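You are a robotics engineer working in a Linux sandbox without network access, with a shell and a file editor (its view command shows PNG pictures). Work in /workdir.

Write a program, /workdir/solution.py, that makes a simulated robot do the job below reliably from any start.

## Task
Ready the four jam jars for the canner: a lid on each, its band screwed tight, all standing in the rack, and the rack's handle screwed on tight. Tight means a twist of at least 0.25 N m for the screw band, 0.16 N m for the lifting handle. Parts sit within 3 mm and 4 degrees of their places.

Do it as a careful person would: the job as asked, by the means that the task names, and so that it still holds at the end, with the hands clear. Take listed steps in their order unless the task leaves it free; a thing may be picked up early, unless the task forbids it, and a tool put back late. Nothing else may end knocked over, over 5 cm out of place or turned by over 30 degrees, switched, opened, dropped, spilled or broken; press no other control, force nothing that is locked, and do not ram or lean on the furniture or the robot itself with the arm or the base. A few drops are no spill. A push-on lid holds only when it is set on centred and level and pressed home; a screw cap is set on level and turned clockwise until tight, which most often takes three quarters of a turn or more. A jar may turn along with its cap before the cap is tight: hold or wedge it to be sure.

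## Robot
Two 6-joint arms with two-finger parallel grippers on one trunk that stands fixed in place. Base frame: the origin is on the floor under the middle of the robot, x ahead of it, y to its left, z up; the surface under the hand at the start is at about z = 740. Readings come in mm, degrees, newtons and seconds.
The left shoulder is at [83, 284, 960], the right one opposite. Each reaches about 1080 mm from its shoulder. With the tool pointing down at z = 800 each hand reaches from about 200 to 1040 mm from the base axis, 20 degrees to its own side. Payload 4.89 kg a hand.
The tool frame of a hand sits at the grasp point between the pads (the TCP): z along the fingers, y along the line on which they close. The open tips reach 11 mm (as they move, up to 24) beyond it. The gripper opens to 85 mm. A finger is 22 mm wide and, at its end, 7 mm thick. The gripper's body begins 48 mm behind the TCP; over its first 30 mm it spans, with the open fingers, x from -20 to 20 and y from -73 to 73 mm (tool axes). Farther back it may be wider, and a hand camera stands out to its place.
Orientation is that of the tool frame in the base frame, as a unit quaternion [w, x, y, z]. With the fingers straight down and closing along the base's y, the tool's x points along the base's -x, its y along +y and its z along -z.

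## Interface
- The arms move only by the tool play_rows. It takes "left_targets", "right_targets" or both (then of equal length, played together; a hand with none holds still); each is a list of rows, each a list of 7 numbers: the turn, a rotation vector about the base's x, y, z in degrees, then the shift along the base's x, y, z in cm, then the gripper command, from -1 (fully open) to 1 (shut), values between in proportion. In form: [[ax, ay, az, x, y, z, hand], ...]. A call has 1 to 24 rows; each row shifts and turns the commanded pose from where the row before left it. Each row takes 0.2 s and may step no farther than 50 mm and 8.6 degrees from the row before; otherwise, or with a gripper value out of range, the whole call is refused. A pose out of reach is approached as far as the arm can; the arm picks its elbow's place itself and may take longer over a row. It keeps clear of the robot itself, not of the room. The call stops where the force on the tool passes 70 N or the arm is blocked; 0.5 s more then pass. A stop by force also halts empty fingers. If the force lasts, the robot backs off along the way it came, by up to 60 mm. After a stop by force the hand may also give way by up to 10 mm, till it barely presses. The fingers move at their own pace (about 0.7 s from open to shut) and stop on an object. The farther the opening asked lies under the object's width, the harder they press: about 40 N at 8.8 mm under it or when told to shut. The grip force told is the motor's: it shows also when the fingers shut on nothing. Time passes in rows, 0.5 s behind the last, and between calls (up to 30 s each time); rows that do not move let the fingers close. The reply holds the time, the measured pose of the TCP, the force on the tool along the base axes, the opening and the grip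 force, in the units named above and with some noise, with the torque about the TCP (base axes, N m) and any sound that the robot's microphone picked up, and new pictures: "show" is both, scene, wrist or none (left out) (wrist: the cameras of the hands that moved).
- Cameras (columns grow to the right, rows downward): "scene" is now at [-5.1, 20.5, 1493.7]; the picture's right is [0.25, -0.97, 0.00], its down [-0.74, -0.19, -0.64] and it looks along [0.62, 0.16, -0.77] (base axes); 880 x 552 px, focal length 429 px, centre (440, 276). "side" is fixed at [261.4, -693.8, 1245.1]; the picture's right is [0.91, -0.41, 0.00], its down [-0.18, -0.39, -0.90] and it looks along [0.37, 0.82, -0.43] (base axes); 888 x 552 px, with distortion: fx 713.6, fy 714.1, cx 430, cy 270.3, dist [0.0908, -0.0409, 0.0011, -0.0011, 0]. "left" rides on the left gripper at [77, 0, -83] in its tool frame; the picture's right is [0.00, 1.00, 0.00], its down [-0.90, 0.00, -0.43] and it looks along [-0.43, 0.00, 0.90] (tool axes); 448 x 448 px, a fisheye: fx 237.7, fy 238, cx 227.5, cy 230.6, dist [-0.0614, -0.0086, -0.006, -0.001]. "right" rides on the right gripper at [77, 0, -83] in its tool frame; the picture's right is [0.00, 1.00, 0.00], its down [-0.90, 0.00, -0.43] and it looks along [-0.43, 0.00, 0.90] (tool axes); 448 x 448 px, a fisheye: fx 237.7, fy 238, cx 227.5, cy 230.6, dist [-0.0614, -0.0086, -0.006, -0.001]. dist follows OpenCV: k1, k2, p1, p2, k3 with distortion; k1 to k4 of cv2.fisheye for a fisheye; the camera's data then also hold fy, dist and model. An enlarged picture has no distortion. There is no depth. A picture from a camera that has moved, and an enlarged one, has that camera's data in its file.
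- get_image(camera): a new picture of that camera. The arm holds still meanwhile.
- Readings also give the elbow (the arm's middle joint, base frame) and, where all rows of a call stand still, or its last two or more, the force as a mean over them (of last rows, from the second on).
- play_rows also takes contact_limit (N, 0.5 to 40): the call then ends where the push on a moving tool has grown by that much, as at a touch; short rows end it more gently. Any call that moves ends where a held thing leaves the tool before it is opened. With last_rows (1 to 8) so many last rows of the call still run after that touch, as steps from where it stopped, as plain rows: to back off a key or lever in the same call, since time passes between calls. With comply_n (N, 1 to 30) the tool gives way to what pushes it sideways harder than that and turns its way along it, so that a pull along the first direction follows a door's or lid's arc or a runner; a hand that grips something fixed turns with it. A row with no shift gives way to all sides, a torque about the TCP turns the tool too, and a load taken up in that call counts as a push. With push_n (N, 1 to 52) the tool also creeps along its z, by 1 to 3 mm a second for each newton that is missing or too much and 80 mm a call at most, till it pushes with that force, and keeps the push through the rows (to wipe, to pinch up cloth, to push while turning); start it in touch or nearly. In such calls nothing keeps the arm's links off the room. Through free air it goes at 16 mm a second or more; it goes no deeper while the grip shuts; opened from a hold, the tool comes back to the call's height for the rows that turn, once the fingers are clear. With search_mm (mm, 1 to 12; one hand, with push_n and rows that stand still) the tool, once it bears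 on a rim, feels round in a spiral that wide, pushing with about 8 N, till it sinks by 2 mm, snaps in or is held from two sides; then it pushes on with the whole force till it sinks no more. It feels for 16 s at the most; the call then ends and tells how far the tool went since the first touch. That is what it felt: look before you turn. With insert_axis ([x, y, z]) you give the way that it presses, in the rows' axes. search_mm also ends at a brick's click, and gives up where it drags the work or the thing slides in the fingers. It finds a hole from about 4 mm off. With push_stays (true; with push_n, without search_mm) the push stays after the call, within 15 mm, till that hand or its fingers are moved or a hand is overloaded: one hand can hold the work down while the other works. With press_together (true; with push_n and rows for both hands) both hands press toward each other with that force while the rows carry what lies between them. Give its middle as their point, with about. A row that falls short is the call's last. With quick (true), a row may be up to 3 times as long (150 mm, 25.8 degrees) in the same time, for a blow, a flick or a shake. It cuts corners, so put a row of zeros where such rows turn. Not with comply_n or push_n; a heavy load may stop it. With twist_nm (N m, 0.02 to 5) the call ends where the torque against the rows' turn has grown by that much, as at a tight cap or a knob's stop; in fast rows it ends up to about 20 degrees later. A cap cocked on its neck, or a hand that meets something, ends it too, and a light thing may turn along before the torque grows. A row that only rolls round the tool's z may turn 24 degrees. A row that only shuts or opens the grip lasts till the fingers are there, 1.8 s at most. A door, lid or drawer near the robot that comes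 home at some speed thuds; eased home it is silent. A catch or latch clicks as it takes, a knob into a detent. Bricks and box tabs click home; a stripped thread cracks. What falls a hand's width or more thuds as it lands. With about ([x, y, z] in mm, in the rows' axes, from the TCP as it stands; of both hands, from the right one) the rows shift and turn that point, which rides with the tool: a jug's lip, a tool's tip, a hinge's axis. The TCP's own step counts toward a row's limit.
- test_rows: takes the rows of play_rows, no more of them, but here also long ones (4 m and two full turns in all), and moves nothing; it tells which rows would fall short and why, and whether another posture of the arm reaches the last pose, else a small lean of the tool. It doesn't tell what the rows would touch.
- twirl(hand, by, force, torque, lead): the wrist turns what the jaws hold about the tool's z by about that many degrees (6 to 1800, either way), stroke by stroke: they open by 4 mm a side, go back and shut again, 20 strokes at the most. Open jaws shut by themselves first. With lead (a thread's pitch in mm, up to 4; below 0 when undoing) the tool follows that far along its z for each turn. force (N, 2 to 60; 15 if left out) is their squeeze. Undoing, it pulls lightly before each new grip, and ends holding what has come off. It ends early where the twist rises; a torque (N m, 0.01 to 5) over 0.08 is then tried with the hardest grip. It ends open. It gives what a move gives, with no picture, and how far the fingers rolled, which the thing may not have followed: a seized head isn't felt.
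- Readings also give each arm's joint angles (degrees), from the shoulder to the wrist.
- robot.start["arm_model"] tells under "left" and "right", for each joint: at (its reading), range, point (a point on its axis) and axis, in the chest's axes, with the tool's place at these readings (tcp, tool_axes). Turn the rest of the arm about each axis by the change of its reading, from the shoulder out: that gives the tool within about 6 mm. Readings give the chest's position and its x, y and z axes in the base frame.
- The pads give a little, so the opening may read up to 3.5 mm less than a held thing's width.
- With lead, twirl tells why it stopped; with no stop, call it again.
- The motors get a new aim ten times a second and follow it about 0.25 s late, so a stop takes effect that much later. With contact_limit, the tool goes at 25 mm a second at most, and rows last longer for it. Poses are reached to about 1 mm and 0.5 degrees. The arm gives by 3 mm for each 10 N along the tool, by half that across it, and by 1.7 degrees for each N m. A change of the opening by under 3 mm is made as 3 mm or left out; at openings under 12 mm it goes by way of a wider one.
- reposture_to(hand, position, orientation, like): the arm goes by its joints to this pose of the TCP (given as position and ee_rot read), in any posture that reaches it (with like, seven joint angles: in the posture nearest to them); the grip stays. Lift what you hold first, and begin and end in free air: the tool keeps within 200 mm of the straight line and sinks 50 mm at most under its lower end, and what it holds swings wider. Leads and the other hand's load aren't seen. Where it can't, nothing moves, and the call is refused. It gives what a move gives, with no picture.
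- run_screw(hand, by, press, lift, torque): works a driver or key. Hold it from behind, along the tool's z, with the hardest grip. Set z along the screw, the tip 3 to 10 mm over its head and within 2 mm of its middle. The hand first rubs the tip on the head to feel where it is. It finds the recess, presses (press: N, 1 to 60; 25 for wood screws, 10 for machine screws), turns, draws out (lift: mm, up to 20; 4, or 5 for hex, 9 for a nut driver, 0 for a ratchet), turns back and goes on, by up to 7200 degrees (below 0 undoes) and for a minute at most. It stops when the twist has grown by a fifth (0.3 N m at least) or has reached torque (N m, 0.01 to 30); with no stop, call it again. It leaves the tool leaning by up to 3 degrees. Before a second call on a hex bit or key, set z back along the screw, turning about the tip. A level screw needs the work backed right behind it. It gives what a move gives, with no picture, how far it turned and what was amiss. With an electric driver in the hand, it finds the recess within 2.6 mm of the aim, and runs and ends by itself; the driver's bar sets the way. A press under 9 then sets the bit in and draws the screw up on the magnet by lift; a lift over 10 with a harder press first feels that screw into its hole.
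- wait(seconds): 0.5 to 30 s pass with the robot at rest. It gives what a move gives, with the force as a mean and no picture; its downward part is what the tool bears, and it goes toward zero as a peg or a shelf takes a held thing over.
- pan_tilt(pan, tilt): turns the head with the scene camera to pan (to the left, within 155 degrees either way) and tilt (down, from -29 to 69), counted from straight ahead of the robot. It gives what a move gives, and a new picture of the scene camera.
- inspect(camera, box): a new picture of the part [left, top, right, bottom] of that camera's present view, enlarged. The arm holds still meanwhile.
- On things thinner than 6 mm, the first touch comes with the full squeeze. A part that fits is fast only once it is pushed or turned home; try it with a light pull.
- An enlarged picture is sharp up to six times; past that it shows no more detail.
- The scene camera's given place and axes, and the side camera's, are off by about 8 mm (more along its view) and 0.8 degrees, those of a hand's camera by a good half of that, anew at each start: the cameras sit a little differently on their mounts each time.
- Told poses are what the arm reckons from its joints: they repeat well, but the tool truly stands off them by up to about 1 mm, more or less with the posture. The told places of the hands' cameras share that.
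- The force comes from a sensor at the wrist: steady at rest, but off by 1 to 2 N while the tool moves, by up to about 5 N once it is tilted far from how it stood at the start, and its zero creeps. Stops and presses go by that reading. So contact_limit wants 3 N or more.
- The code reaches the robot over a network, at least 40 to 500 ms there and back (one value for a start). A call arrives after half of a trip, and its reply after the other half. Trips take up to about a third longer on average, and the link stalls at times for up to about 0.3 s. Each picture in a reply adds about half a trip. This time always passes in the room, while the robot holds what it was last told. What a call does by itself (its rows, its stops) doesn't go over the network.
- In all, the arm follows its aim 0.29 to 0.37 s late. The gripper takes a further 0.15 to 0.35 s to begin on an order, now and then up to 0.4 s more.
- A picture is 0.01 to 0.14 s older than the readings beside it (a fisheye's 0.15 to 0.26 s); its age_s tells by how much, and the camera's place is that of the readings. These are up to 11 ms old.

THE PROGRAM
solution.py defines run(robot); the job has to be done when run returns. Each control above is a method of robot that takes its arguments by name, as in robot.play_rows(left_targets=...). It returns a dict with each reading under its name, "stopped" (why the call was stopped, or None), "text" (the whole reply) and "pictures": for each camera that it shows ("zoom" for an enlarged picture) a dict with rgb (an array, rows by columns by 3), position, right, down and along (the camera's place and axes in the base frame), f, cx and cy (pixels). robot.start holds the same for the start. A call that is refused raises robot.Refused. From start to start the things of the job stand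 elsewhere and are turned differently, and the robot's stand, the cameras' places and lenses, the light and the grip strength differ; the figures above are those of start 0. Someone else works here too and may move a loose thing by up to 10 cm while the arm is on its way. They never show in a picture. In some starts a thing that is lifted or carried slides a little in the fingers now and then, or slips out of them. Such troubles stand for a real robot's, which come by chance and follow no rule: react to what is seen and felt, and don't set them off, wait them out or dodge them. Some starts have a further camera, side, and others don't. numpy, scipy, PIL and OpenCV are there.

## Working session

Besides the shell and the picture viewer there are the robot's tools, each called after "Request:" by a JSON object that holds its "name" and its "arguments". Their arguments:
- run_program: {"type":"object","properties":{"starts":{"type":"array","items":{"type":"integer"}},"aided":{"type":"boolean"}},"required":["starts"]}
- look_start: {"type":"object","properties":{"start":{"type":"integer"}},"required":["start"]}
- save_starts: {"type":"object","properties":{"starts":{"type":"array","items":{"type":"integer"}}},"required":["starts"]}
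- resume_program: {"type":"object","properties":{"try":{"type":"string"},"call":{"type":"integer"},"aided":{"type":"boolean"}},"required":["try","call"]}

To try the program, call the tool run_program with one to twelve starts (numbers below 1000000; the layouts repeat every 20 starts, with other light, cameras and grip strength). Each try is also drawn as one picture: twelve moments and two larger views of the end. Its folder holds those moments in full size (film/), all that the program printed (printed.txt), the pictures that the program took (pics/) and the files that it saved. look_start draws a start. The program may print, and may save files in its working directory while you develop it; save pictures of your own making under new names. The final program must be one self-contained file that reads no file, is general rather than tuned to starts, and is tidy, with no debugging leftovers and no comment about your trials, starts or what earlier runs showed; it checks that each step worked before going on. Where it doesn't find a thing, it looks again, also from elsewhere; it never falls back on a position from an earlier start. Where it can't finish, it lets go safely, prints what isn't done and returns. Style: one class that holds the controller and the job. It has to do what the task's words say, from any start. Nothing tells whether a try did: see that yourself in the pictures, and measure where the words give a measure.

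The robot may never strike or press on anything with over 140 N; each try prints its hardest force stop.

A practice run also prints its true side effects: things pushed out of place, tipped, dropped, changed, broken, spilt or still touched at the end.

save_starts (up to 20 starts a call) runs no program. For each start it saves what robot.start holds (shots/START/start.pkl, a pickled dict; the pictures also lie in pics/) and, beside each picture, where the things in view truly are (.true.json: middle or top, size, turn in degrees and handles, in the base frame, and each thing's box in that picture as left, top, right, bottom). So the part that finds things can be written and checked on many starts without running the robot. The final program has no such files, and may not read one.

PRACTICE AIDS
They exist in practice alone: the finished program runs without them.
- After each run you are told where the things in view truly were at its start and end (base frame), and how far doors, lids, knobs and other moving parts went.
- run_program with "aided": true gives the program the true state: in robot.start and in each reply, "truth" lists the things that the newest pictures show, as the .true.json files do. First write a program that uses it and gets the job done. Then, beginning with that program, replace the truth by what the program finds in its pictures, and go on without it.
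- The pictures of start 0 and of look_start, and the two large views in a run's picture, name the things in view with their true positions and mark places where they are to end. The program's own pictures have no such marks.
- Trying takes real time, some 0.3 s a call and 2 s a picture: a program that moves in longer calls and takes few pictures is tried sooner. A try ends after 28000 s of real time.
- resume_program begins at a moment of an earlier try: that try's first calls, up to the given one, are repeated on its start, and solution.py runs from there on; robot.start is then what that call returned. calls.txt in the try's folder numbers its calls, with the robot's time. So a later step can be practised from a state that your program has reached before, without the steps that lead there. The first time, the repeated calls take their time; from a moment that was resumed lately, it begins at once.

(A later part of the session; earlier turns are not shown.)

View /workdir/tmp/a.png

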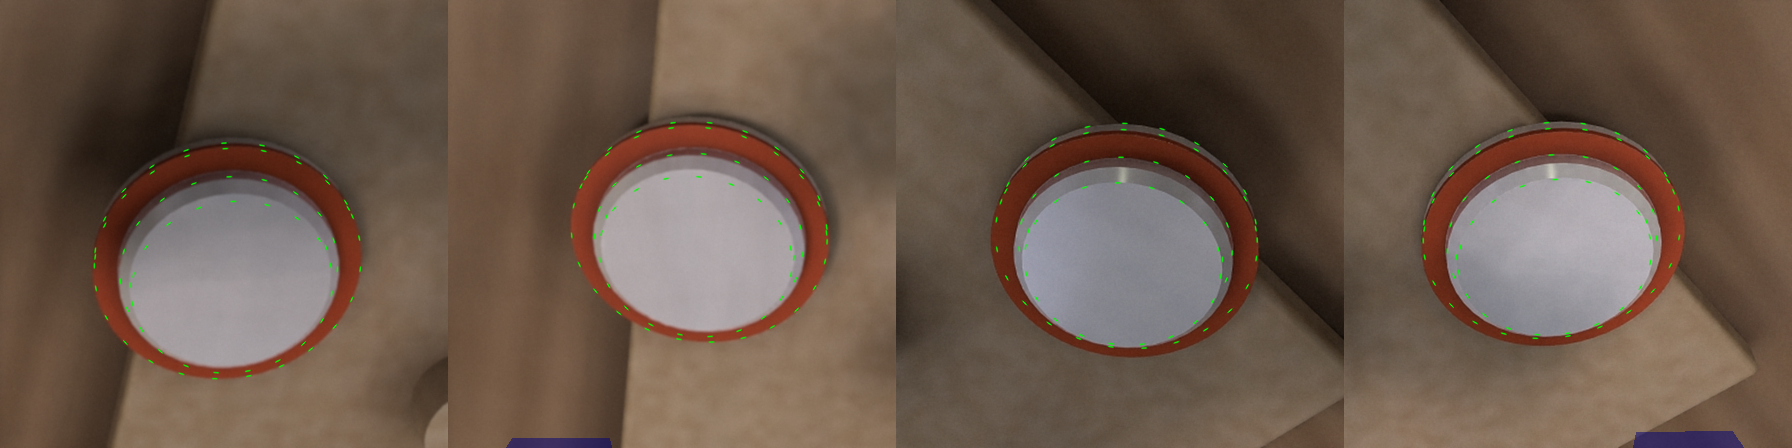

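```bash
cd /workdir; wc -l dev/p*.py; cat dev/build.sh
```

```text
   95 dev/p0.py
   29 dev/p1.py
  102 dev/p2.py
  313 dev/p3.py
  205 dev/p4.py
  239 dev/p5.py
  775 dev/p6.py
 1758 total
#!/bin/bash
cd /workdir/dev; (for i in 0 1 2 3 4 5 6; do cat p$i.py; [ $i -lt 6 ] && echo; done; [ "$1" = dev ] && cat hook.py) | python3 -c "
import sys,re
s=sys.stdin.read(); s=re.sub(r'\n{4,}','\n\n\n',s); s=re.sub(r'\n+(# -{20,})',r'\n\n\n\1',s); sys.stdout.write(s.rstrip()+'\n')" > ../solution.py; python3 -m py_compile ../solution.py && wc -l ../solution.py
```

```bash
cd /workdir; cat dev/p0.py dev/p1.py dev/p2.py dev/p3.py
```

```text
"""Ready four jam jars for the canner with two arms.

Each jar is stood on a free spot of the table, gets its lid and its band, is held by one hand
while the other screws the band tight, and is then stood in the rack. The rack's handle goes on
last. Everything is found with the hand cameras. Lengths are in mm, angles in degrees.
"""
from types import SimpleNamespace as Record

import cv2
import numpy as np
from scipy import ndimage
from scipy.optimize import least_squares
from scipy.spatial.transform import Rotation

TABLE = 740.0                       # height of the table top
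BOARD = 9.0                         # thickness of the boards on it
UP = np.array([0.0, 0.0, 1.0])
DOWN = np.diag([-1.0, 1.0, -1.0])   # the tool with its fingers straight down
CAMERA = np.array([77, 0, -83.0])   # where a hand's camera rides in its tool frame
HANDS = ("left", "right")
OTHER = {"left": "right", "right": "left"}
SIDE = {"left": 1, "right": -1}


# ---------------------------------------------------------------- geometry

def unit(v):
    v = np.asarray(v, float)
    return v / (np.linalg.norm(v, axis=-1, keepdims=True) + 1e-12)


def turn(vector):
    """The matrix of a rotation vector."""
    return Rotation.from_rotvec(vector, degrees=True).as_matrix()


def turn_vector(matrix):
    return Rotation.from_matrix(matrix).as_rotvec(degrees=True)


def angle_between(a, b):
    return np.degrees(np.arccos(np.clip(np.sum(unit(a) * unit(b), -1), -1, 1)))


def wrap(angle):
    return (angle + 180) % 360 - 180


def heading(angle):
    """Level unit vectors at these angles from the base's x."""
    a = np.radians(angle)
    return np.stack([np.cos(a), np.sin(a), np.zeros_like(a)], -1)


def across(axis):
    """Two unit vectors that make a right-handed frame with the axis; the first is level."""
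    first = unit(np.cross(UP, axis) + [1e-6, 0, 0])
    return first, np.cross(axis, first)


def circle(axis):
    """Sixteen unit vectors round an axis."""
    return heading(np.arange(0, 360, 22.5))[:, :2] @ np.array(across(axis))


def align(a, b):
    """The shortest rotation that takes direction a to direction b."""
    return turn(unit(np.cross(a, b)) * angle_between(a, b))


def down(yaw):
    return turn(UP * yaw) @ DOWN


def frame(place, axes):
    """One or many poses of a tool."""
    place = np.array(place, float)
    return Record(place=place, axes=np.broadcast_to(axes, place.shape + (3,)))


def shifted(tool, step):
    return frame(tool.place + step, tool.axes)


def dot(a, b):
    return np.sum(a * b, -1)


def ramp(value, low, high):
    return np.clip((value - low) / (high - low), 0, 1)


def level_distance(a, b):
    return np.linalg.norm(np.asarray(a)[..., :2] - np.asarray(b)[..., :2], axis=-1)


# ---------------------------------------------------------------- the gripper's shape

def tip_reach(width):
    """How far the fingertips stand beyond the TCP at this opening."""
    return np.sqrt(57.15 ** 2 - (width / 2 - 5.4) ** 2) - 32.4


def gripper_boxes(width):
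    """The hand as boxes (low corner, high corner) in its tool frame, fingers first."""
    tip, half = tip_reach(width), width / 2
    boxes = []
    for side in (-1, 1):
        for x, inner, outer, z0, z1 in ((11, half, half + 8, tip - 6, tip),
                                        (11, half, half + 15, tip - 39, tip - 6),
                                        (14, half + 4, half + 34, tip - 62, tip - 39)):
            y0, y1 = sorted((side * inner, side * outer))
            boxes.append(((-x, y0, z0), (x, y1, z1)))
    boxes += [((-19, -72, -96), (19, 72, -48)), ((-38, -38, -200), (38, 38, -96)),
              ((-56, -16, -126), (-33, 16, -88)), ((38, -7, -133), (70, 7, -108)), ((64, -16, -122), (101, 16, -87))]
    return np.array(boxes, float)


def box_points(box, spacing):
    """Points on the faces of a box, its corners among them."""
    lines = [np.linspace(low, high, 2 + int((high - low) / spacing)) for low, high in box.T]
    points = np.stack(np.meshgrid(*lines), -1).reshape(-1, 3)
    return points[((points == box[0]) | (points == box[1])).any(1)]


# ---------------------------------------------------------------- pictures

def project(view, points):
    """Pixel columns and rows of points of the base frame."""
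    v = (points - view.place) @ view.axes.T
    x, y, z = v[..., 0], v[..., 1], v[..., 2]
    if view.dist is None:
        scale = 1 / np.maximum(z, 1.0)
    else:
        radius = np.hypot(x, y) + 1e-9
        theta = np.minimum(np.arctan2(radius, z), 1.3)
        k, t = view.dist, theta * theta
        scale = theta * (1 + t * (k[0] + t * (k[1] + t * (k[2] + t * k[3])))) / radius
    return np.stack([x * scale, y * scale], -1) * view.focal + view.centre


def sample(image, pixels):
    """The image's values at these pixels; zero outside."""
    flat = pixels.reshape(-1, 2).astype(np.float32)
    count = len(flat)
    flat = np.concatenate([flat, np.zeros((-count % 512, 2), np.float32)]).reshape(-1, 512, 2)
    values = cv2.remap(image, flat, None, cv2.INTER_LINEAR, borderMode=cv2.BORDER_CONSTANT)
    return values.reshape(-1, *image.shape[2:])[:count].reshape(pixels.shape[:-1] + image.shape[2:])


def mount(view, fix):
    """Correct the told place and axes of a view's camera by a turn and a shift in its own frame."""
    view.axes = turn(fix[:3]).T @ view.told_axes
    view.place = view.told_place + fix[3:] @ view.told_axes


def camera(picture, tool, fix):
    """The geometry of a picture; its place is reckoned from the tool's, so that the two agree."""
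    u, _, vt = np.linalg.svd(np.array([picture["right"], picture["down"], picture["along"]], float))
    view = Record(told_axes=u @ vt, told_place=tool.place + tool.axes @ CAMERA, size=picture["rgb"].shape[1::-1],
                  focal=np.array([picture["f"], picture.get("fy", picture["f"])]),
                  centre=np.array([picture["cx"], picture["cy"]]) - 0.5,
                  dist=np.array(picture["dist"]) if picture.get("model") == "fisheye" else None)
    mount(view, fix)
    return view


def make_view(picture, hand, tool, width, fix, wood=None, covers=()):
    """A hand camera's picture with its geometry, the part not covered by anything, and its colours."""
    view = camera(picture, tool, fix)
    view.hand, view.edges = hand, {}
    rgb = picture["rgb"].astype(np.float32)
    free = np.ones(rgb.shape[:2], np.uint8)
    if view.dist is not None:
        rows, columns = np.indices(free.shape)
        free[np.hypot(columns - view.centre[0], rows - view.centre[1]) > 0.93 * view.focal[0]] = 0
    covers = list(covers)
    for box in gripper_boxes(width)[:7] + np.array([[-1.5], [1.5]]):
        cuts = np.linspace(box[0, 1], box[1, 1], 2 + int((box[1, 1] - box[0, 1]) // 20))
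        for box[0, 1], box[1, 1] in zip(cuts, cuts[1:]):
            covers.append(tool.place + box_points(box, 1000) @ tool.axes.T)
    for points in covers:
        pixels = np.clip(project(view, points), -9000, 9000)
        cv2.fillConvexPoly(free, cv2.convexHull(pixels.astype(np.int32)), 0)
    view.free = free.astype(np.float32)
    grain = max(0.7, view.focal[0] / 900)
    view.smooth = cv2.GaussianBlur(rgb, (0, 0), grain)
    light = np.log(view.smooth + 8)
    view.tones = np.dstack([light.mean(2), light[..., 0] - light[..., 2],
                            2 * light[..., 1] - light[..., 0] - light[..., 2]])
    if wood is None:
        tones = view.tones[free > 0]
        tones = tones[(tones[:, 1] > 0.2) & (np.abs(tones[:, 2]) < 0.2)]
        wood = np.median(tones[tones[:, 0] >= np.median(tones[:, 0])], 0) if len(tones) else np.zeros(3)
    view.wood = wood
    bright, warm, hue = np.moveaxis(view.tones - wood.astype(np.float32), -1, 0)
    red, gold = ramp(-hue, 0.10, 0.30), ramp(hue, 0.05, 0.17) * ramp(warm, -0.25, -0.1)
    grey = ramp(-warm, 0.14, 0.26) * (1 - red) * (1 - gold)
    planes = dict(red=red, gold=gold, grey=grey, red_or_grey=np.maximum(red, grey), red_or_gold=np.maximum(red, gold),
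                  white=grey * ramp(bright, -0.25, 0.05), dark=grey * ramp(-bright, 0.3, 0.65),
                  wood=(1 - red) * (1 - gold) * (1 - grey) * ramp(bright, -1.3, -0.9),
                  pale=ramp(-warm, -0.2, 0.03))
    view.colours = {name: (255 * plane * view.free).astype(np.uint8) for name, plane in planes.items()}
    return view


def cropped(view, point, radius):
    """The part of a view that shows what is within the radius of a point."""
    pixels = project(view, point + radius * heading(np.arange(0, 360, 30))[:, :2] @ view.axes[:2])
    low, high = np.clip([pixels.min(0), pixels.max(0)], 0, view.size).astype(int)
    part = np.s_[low[1]:high[1], low[0]:high[0]]
    return Record(place=view.place, axes=view.axes, focal=view.focal, centre=view.centre - low, dist=view.dist,
                  edges={}, free=view.free[part], tones=view.tones[part],
                  colours={name: plane[part] for name, plane in view.colours.items()})


def vote(views, colour, points):
    """The share of the views that show this colour at each point; near views count for more."""
    total, weight = 0.0, 1e-9
    for view in views:
        pixels = project(view, points)
        nearness = (300 / np.linalg.norm(points - view.place, axis=-1)) ** 2
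        total = total + nearness * sample(view.colours[colour], pixels) / 255
        weight = weight + nearness * sample(view.free, pixels)
    return total / (weight + 0.15)


# ---------------------------------------------------------------- the shapes of the things

# Round things about their middle. Their solids are cylinders along the axis: radius, from, to.
# Their circles show as edges: radius, height, the way that their outside faces along the axis
# (0 for a hole), how much they count, and whether the thing's colour ends there.
# Through a mouth (radius, height) one sees the inside.
SHAPES = {
    "jar": Record(colour="red", solids=[(23, -41, -34), (27.8, -34, 21), (24.2, 21, 33.5)],
                  circles=[(23, -41, -1, 0.7, 0), (27.8, -34, -1, 1, 1), (27.8, 21, 1, 1, 1), (24.2, 33.5, 1, 1, 1),
                           (24.2, 41, 1, 0.6, 0), (20, 40, 0, 0.4, 0)]),
    "lid": Record(colour="grey", solids=[(24.3, 2, 4.3), (18, -5, 2)],
                  circles=[(24.3, 4.3, 1, 1, 1), (24.3, 2, -1, 1, 1), (19.7, 0.5, -1, 1.5, 1), (17.8, -5, -1, 0.5, 0)]),
    "band": Record(colour="gold", solids=[(28.5, -8.5, 4), (27.3, 4, 9)], mouth=(25.4, -8.5),
                   circles=[(27.3, 9, 1, 1, 1), (28.6, -8.5, -1, 1, 1), (19.4, 9, 0, 1.5, 1), (25.5, -8.5, 0, 1, 0)]),
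    "handle": Record(colour="grey", solids=[(15.8, 44, 58.5), (5, -46, 44), (11, -61.5, -46)],
                     circles=[(15.8, 58.5, 1, 1, 1), (15.8, 44, -1, 1, 1), (11, -46, 1, 1, 1), (11, -61.5, -1, 1, 1),
                              (12.8, 61.5, 1, 0.6, 0)]),
    "rack": Record(colour="grey"),
    "post": Record(solids=[(13, -18, -5)]),
}
LID_SEAT, BAND_REST, BAND_SEAT = 41.0, 45.0, 39.0       # heights of their middles over the jar's
RACK_HALF, RACK_PLATE, RING_OFFSET, RING_TOP = 85.0, 8.0, 45.0, 33.0
HANDLE_REST, HANDLE_SEAT = 85.0, 82.0                   # heights of its middle over the rack's foot


def topped(part, height, colour):
    """The shape of a jar with a lid or a band on top."""
    jar, top = SHAPES["jar"], SHAPES[part]
    return Record(colour=colour, solids=jar.solids + [(r, low + height, high + height) for r, low, high in top.solids],
                  circles=jar.circles[:3] + [(r, z + height, *rest) for r, z, *rest in top.circles[:3]])


SHAPES.update(lidded=topped("lid", LID_SEAT, "red_or_grey"), banded=topped("band", BAND_REST, "red_or_gold"),
              closed=topped("band", BAND_SEAT, "red_or_gold"))
JARS = ("jar", "lidded", "banded", "closed")


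def ring_places(rack):
    """The middles of the four jars when they stand in the rack."""
    sides = np.array([rack.axis, np.cross(UP, rack.axis)])
    return rack.centre + RING_OFFSET * np.array([[1, 1], [1, -1], [-1, -1], [-1, 1]]) @ sides + (RACK_PLATE + 41) * UP


def rims(thing, grow=0.0):
    """For each solid of a round thing, points round its two ends."""
    return [np.vstack([thing.centre + (radius + grow) * circle(thing.axis) + z * thing.axis
                       for z in (low - grow, high + grow)]) for radius, low, high in SHAPES[thing.kind].solids]


def round_outline(shape, centres, axes, eye):
    """Edge points of round things seen from the eye: places, tangents, outward normals, lengths."""
    towards = eye - centres
    eye_height = np.sum(towards * axes, -1, keepdims=True)
    radial = towards - eye_height * axes
    eye_radius = np.linalg.norm(radial, axis=-1, keepdims=True) + 1e-6
    first = unit(radial + 1e-6 * across(axes)[0])
    frame = np.stack([first, np.cross(axes, first), axes], 1)
    parts = []
    for radius, height, facing, weight, painted in shape.circles:
        count = int(radius * 0.6) + 9
        phi = (np.arange(count) + 0.5) * 2 * np.pi / count + 0 * eye_radius
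        cos, sin, one = np.cos(phi), np.sin(phi), np.ones_like(phi)
        outward = (cos, sin, facing * one) if facing else (-cos, -sin, 0 * one)
        parts.append((radius * cos, radius * sin, height * one, -sin, cos, 0 * one, *outward,
                      weight * 2 * np.pi * radius / count * one, painted * one))
    for radius, low, high in shape.solids:
        count = int((high - low) / 8) + 1
        height = low + (np.arange(count) + 0.5) * (high - low) / count + 0 * eye_radius
        one = np.ones_like(height)
        cos = np.minimum(radius / eye_radius, 1) * one
        for sin in (np.sqrt(1 - cos ** 2), -np.sqrt(1 - cos ** 2)):
            parts.append((radius * cos, radius * sin, height, 0 * one, 0 * one, one, cos, sin, 0 * one,
                          (high - low) / count * (cos < 1), one))
    table = np.concatenate([np.stack(part, -1) for part in parts], 1)
    x, y, z, length = table[..., 0], table[..., 1], table[..., 2], table[..., 9]
    dx, dy, dz = eye_radius - x, -y, eye_height - z + 1e-9
    nearest, hidden = -(x * dx + y * dy) / (dx * dx + dy * dy + 1e-9), np.zeros(x.shape, bool)
    for radius, low, high in shape.solids:
        a, b = (low + 0.05 - z) / dz, (high - 0.05 - z) / dz
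        enter, leave = np.maximum(np.minimum(a, b), 0), np.maximum(a, b)
        t = np.clip(nearest, enter, leave)
        hidden |= (leave > enter) & (np.hypot(x + t * dx, y + t * dy) < radius - 0.02)
    if hasattr(shape, "mouth"):
        t = (shape.mouth[1] - z) / dz
        hidden &= (t < 0) | (np.hypot(x + t * dx, y + t * dy) > shape.mouth[0])
    return (centres[:, None] + table[..., :3] @ frame, table[..., 3:6] @ frame, table[..., 6:9] @ frame,
            length * ~hidden, table[..., 10])


def rack_outline(centres, axes, eye):
    """The same for the rack's plate, rings and stud; its centre lies on the table and its axis along a side."""
    rows = []
    for quarter in range(4):
        out, along = heading(90 * quarter), heading(90 * quarter + 90)
        rows += [[*(RACK_HALF * out + step * along), *along, *out, 10, 1] for step in np.linspace(-78, 78, 16)]
        for middle, radius, height, count in ((RING_OFFSET * (out + along), 30, RING_TOP, 12),
                                              (RING_OFFSET * (out + along), 32.7, RING_TOP, 12), (0, 12, 20, 3)):
            for angle in 90 * quarter + np.arange(count) * (360 if np.any(middle) else 90) / count:
                point = middle + radius * heading(angle) + height * UP
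                rows.append([*point, *heading(angle + 90), *heading(angle), 6, 0])
    table = np.array(rows)
    frame = np.stack([axes, np.cross(UP, axes), UP + 0 * axes], 1)
    points, tangents, normals = (table[:, i:i + 3] @ frame for i in (0, 3, 6))
    points = points + centres[:, None]
    far_side = (dot(normals, eye - points) < 0) * table[:, 10]
    return points + RACK_PLATE * far_side[..., None] * UP, tangents, normals, table[:, 9], table[:, 10]


def outline(kind, centres, axes, view):
    """A thing's edges in a picture: pixels, outward normals there, their lengths, and the places."""
    if kind == "rack":
        points, tangents, normals, length, painted = rack_outline(centres, axes, view.place)
    else:
        points, tangents, normals, length, painted = round_outline(SHAPES[kind], centres, axes, view.place)
    pixels = project(view, points)
    step = project(view, points + tangents) - pixels
    sight = unit(points - view.place)
    side = np.cross(tangents, sight)
    sign = np.sign(np.sum(side * normals, -1))[..., None]
    outward = unit(np.stack([step[..., 1], -step[..., 0]], -1)) * sign
    return Record(points=points, pixels=pixels, outward=outward, painted=painted,
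                  length=length * np.linalg.norm(side, axis=-1))


# ---------------------------------------------------------------- fitting shapes to pictures

SLIDE = np.eye(6)[:2]
SHIFT = np.eye(6)[:3]
SLIDE_AND_TURN = np.eye(6)[[0, 1, 5]] * [1, 1, 1, 1, 1, 0.6]


def any_way(thing):
    """The five ways in which a round thing can move, as rows of a shift and a turn."""
    turns = np.array(across(thing.axis)) * (1.0 if thing.kind == "handle" else 2.0)
    pivot = thing.axis * (22 if thing.kind in JARS else 0)
    return np.vstack([SHIFT, np.hstack([np.cross(pivot, np.radians(turns)), turns])])


def moved(thing, ways, amounts):
    """Centres and axes of the thing after these amounts of each way to move."""
    motion = np.atleast_2d(amounts) @ ways
    return thing.centre + motion[:, :3], unit(thing.axis + np.cross(np.radians(motion[:, 3:]), thing.axis))


def pose(kind, centre, axis=UP, score=0.0):
    return Record(kind=kind, centre=np.array(centre, float), axis=unit(axis), score=score)


def tilt_of(thing):
    return angle_between(thing.axis, UP) * (thing.kind != "rack")


def best_of(*fits):
    return max(fits, key=lambda fit: fit.score)


def pixels_per_mm(view, point):
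    return view.focal[0] / np.linalg.norm(point - view.place)


def edge_image(view, colour, blur):
    """Per pixel: the doubled angle of any edge, and the way in which the colour fades."""
    blur = 2 ** (round(2 * np.log2(max(blur, 0.7))) / 2)
    if (colour, blur) not in view.edges:
        inner = cv2.erode(view.free, np.ones((5, 5)))
        tones = cv2.GaussianBlur(view.tones, (0, 0), max(0.3, 0.3 * blur))
        gx, gy = (cv2.Sobel(tones, -1, *d) / 8 for d in ((1, 0), (0, 1)))
        floor = (0.035 / max(1, 0.4 * blur)) ** 2
        norm = inner / ((gx * gx + gy * gy).sum(2) + floor)
        paint = cv2.GaussianBlur(view.colours[colour] / np.float32(255), (0, 0), 0.7)
        planes = [(gx * gx - gy * gy).sum(2) * norm, 2 * (gx * gy).sum(2) * norm]
        planes += [-cv2.Sobel(paint, -1, *d) / 8 * inner * 2.5 * np.hypot(blur, 1) for d in ((1, 0), (0, 1))]
        view.edges[colour, blur] = cv2.GaussianBlur(np.dstack(planes).astype(np.float32), (0, 0), blur)
    return view.edges[colour, blur]


def likeness(kind, centres, axes, views, blur):
    """How well each pose matches the edges and the colour in the views, at a blur given in mm."""
    total = 0.0
    for view in views:
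        line = outline(kind, centres, axes, view)
        found = sample(edge_image(view, SHAPES[kind].colour, blur * pixels_per_mm(view, centres[0])), line.pixels)
        nx, ny = line.outward[..., 0], line.outward[..., 1]
        edge = (nx * nx - ny * ny) * found[..., 0] + 2 * nx * ny * found[..., 1]
        paint = nx * found[..., 2] + ny * found[..., 3]
        total = total + np.sum(line.length * (edge + line.painted * paint), 1) / np.sqrt(line.length.sum(1) * 300)
    return total / len(views)


def search(thing, views, ways, spread, finest=0.8):
    """The best pose near a guess, by drawing poses from an ever narrower cloud."""
    random = np.random.default_rng(0)
    count = 40 + 24 * len(ways)
    while True:
        blur = max(0.45 * spread, finest)
        amounts = random.normal(0, spread, (count, len(ways)))
        amounts[0] = 0
        scores = likeness(thing.kind, *moved(thing, ways, amounts), views, blur)
        best = np.argsort(-scores)[:count // 16]
        (centre,), (axis,) = moved(thing, ways, np.average(amounts[best], 0, np.arange(len(best), 0, -1) ** 2))
        thing = pose(thing.kind, centre, axis, scores[best[0]])
        spread *= 0.72
        if spread < finest:
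            return thing


def measure(thing, view, reach):
    """For each visible point of the outline, the sharpest edge within reach and its weight."""
    line = outline(thing.kind, thing.centre[None], thing.axis[None], view)
    pixels, normal, length, points = line.pixels[0], line.outward[0], line.length[0], line.points[0]
    use = (length > 0) & (sample(view.free, pixels) > 0.99)
    if not use.any():
        return None
    pixels, normal, scale = pixels[use], normal[use], pixels_per_mm(view, thing.centre)
    offsets = np.linspace(-1.3, 1.3, 21) * max(reach * scale, 1.5)
    sideways = normal[:, None, ::-1] * [1, -1] * max(1.0, scale)
    line = pixels[:, None] + offsets[:, None] * normal[:, None]
    strip = sum(sample(view.smooth, line + k * sideways) for k in (-1, 0, 1)) / 3
    change = np.linalg.norm(np.gradient(strip, offsets, axis=1), axis=-1)
    change *= (sample(view.free, line) > 0.99) / (strip.mean((1, 2))[:, None] + 30)
    peak = 1 + np.argmax((change * np.exp(-0.5 * np.linspace(-1.2, 1.2, 21) ** 2))[:, 1:-1], 1)
    before, at, after = (change[np.arange(len(peak)), peak + k] for k in (-1, 0, 1))
    bend = np.minimum(before - 2 * at + after, -1e-9)
    gap = offsets[peak] + np.clip((before - after) / (2 * bend), -1.5, 1.5) * (offsets[1] - offsets[0])
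    full = length[use] * min(scale, 3)
    return Record(view=view, arms=points[use] - thing.centre, normal=normal, scale=scale, full=full.sum(),
                  target=pixels + gap[:, None] * normal,
                  weight=full * ramp(at - np.percentile(change, 25, axis=1), 0.012, 0.06))


def gaps(edges, points):
    """How far (mm) the measured edges lie outside these points."""
    return np.sum((edges.target - project(edges.view, points)) * edges.normal, -1) / edges.scale


def snap(thing, views, ways, reaches=(2.5, 1.5, 1.0)):
    """Polish a pose by pulling its outline onto the edges; its score is the share that fits."""
    shifts, turns = np.split(0.1 * np.vstack([np.zeros(6), ways])[:, None], 2, -1)
    for reach in reaches:
        found = [edges for edges in (measure(thing, view, reach) for view in views) if edges]
        if not found:
            return pose(thing.kind, thing.centre, thing.axis)
        table = np.hstack([gaps(e, thing.centre + e.arms + shifts + np.cross(np.radians(turns), e.arms))
                           for e in found])
        gap, slope, weight = table[0], 10 * (table[0] - table[1:]), np.concatenate([e.weight for e in found])
        amounts = np.zeros(len(ways))
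        for _ in range(6):
            trust = weight / (1 + ((gap - amounts @ slope) / (0.5 * reach)) ** 2)
            amounts = np.linalg.solve((slope * trust) @ slope.T + 0.5 * np.eye(len(ways)), slope @ (trust * gap))
        (centre,), (axis,) = moved(thing, ways, amounts)
        thing = pose(thing.kind, centre, axis, trust.sum() / sum(e.full for e in found))
    return thing


def sees(view, point, radius):
    """The share of a level disc about the point that the view shows."""
    return sample(view.free, project(view, point + radius * heading(np.arange(0, 360, 30)))).mean()


def lid_edges(lid, views):
    """The edges of a level lid in each of the views that show it whole."""
    found = [(search(search(lid, [view], SLIDE, 7, 2), [view], SHIFT, 3), view) for view in views
             if sees(view, lid.centre, 30) > 0.99 and np.linalg.norm(lid.centre - view.place) < 450]
    edges = [measure(snap(fit, [view], SHIFT), view, 1.2) for fit, view in found if fit.score > 0.6]
    return Record(centre=lid.centre, edges=[e for e in edges if e])


def calibrate(lids):
    """The turn and shift of a hand camera on its mount with which its views agree on the lids."""
    def errors(x):
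        misses = [x[:3] / 0.5, x[3:6] / [4, 4, 8], x[6:7], x[7:] / 20]
        for lid, slide in zip(lids, x[7:].reshape(-1, 2) @ np.eye(3)[:2]):
            for e in lid.edges:
                mount(e.view, x[:6])
                misses.append((gaps(e, lid.centre + slide + e.arms) - x[6] / e.scale) * np.sqrt(e.weight / 30) / 0.3)
        return np.concatenate(misses)

    return least_squares(errors, np.zeros(7 + 2 * len(lids)), loss="soft_l1", f_scale=0.7).x[:6]


def locate(thing, views):
    """A thing's exact pose from near views; its score tells how well it matches them."""
    if thing.kind == "rack":
        best, ways = search(thing, views, SLIDE_AND_TURN, 4, 0.6), SLIDE_AND_TURN
    else:
        best = search(thing, views, any_way(thing), 4, 0.5)
        ways = any_way(best)
        if abs(best.axis[2]) > 0.9:
            level = search(pose(thing.kind, thing.centre, best.axis * UP), views, SHIFT, 4, 0.5)
            # From above, a jar's tilt hardly shows.
            doubt = 0.3 if thing.kind in JARS and (tilt_of(thing) < 0.1 or abs(best.axis[2]) > 0.995) else 0.1
            if level.score > best.score - doubt:
                best, ways = snap(level, views, SHIFT, (1.5, 1.0)), SHIFT
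                best.score = level.score
                rest = rest_height(best)
                if abs(rest - best.centre[2]) < 4:
                    sight = best.centre - views[0].place
                    best.centre, ways = best.centre + sight * (rest - best.centre[2]) / sight[2], SLIDE
    fit = snap(best, views, ways, (1.5, 1.0, 0.7))
    return pose(thing.kind, fit.centre, fit.axis, best.score)


def lowest(kind, axis):
    """How far below its middle a round thing reaches with this axis."""
    return max(radius * np.hypot(*axis[:2]) - height * axis[2] for radius, height, *_ in SHAPES[kind].circles)


def rest_height(thing):
    """The nearest height at which a level thing can rest: on the table, a board, a post or the rack."""
    supports = {"lid": (0, BOARD, 21), "closed": (0, RACK_PLATE)}.get(thing.kind, (0, BOARD))
    heights = TABLE + lowest(thing.kind, thing.axis) + np.array(supports)
    return heights[np.argmin(np.abs(heights - thing.centre[2]))]
```

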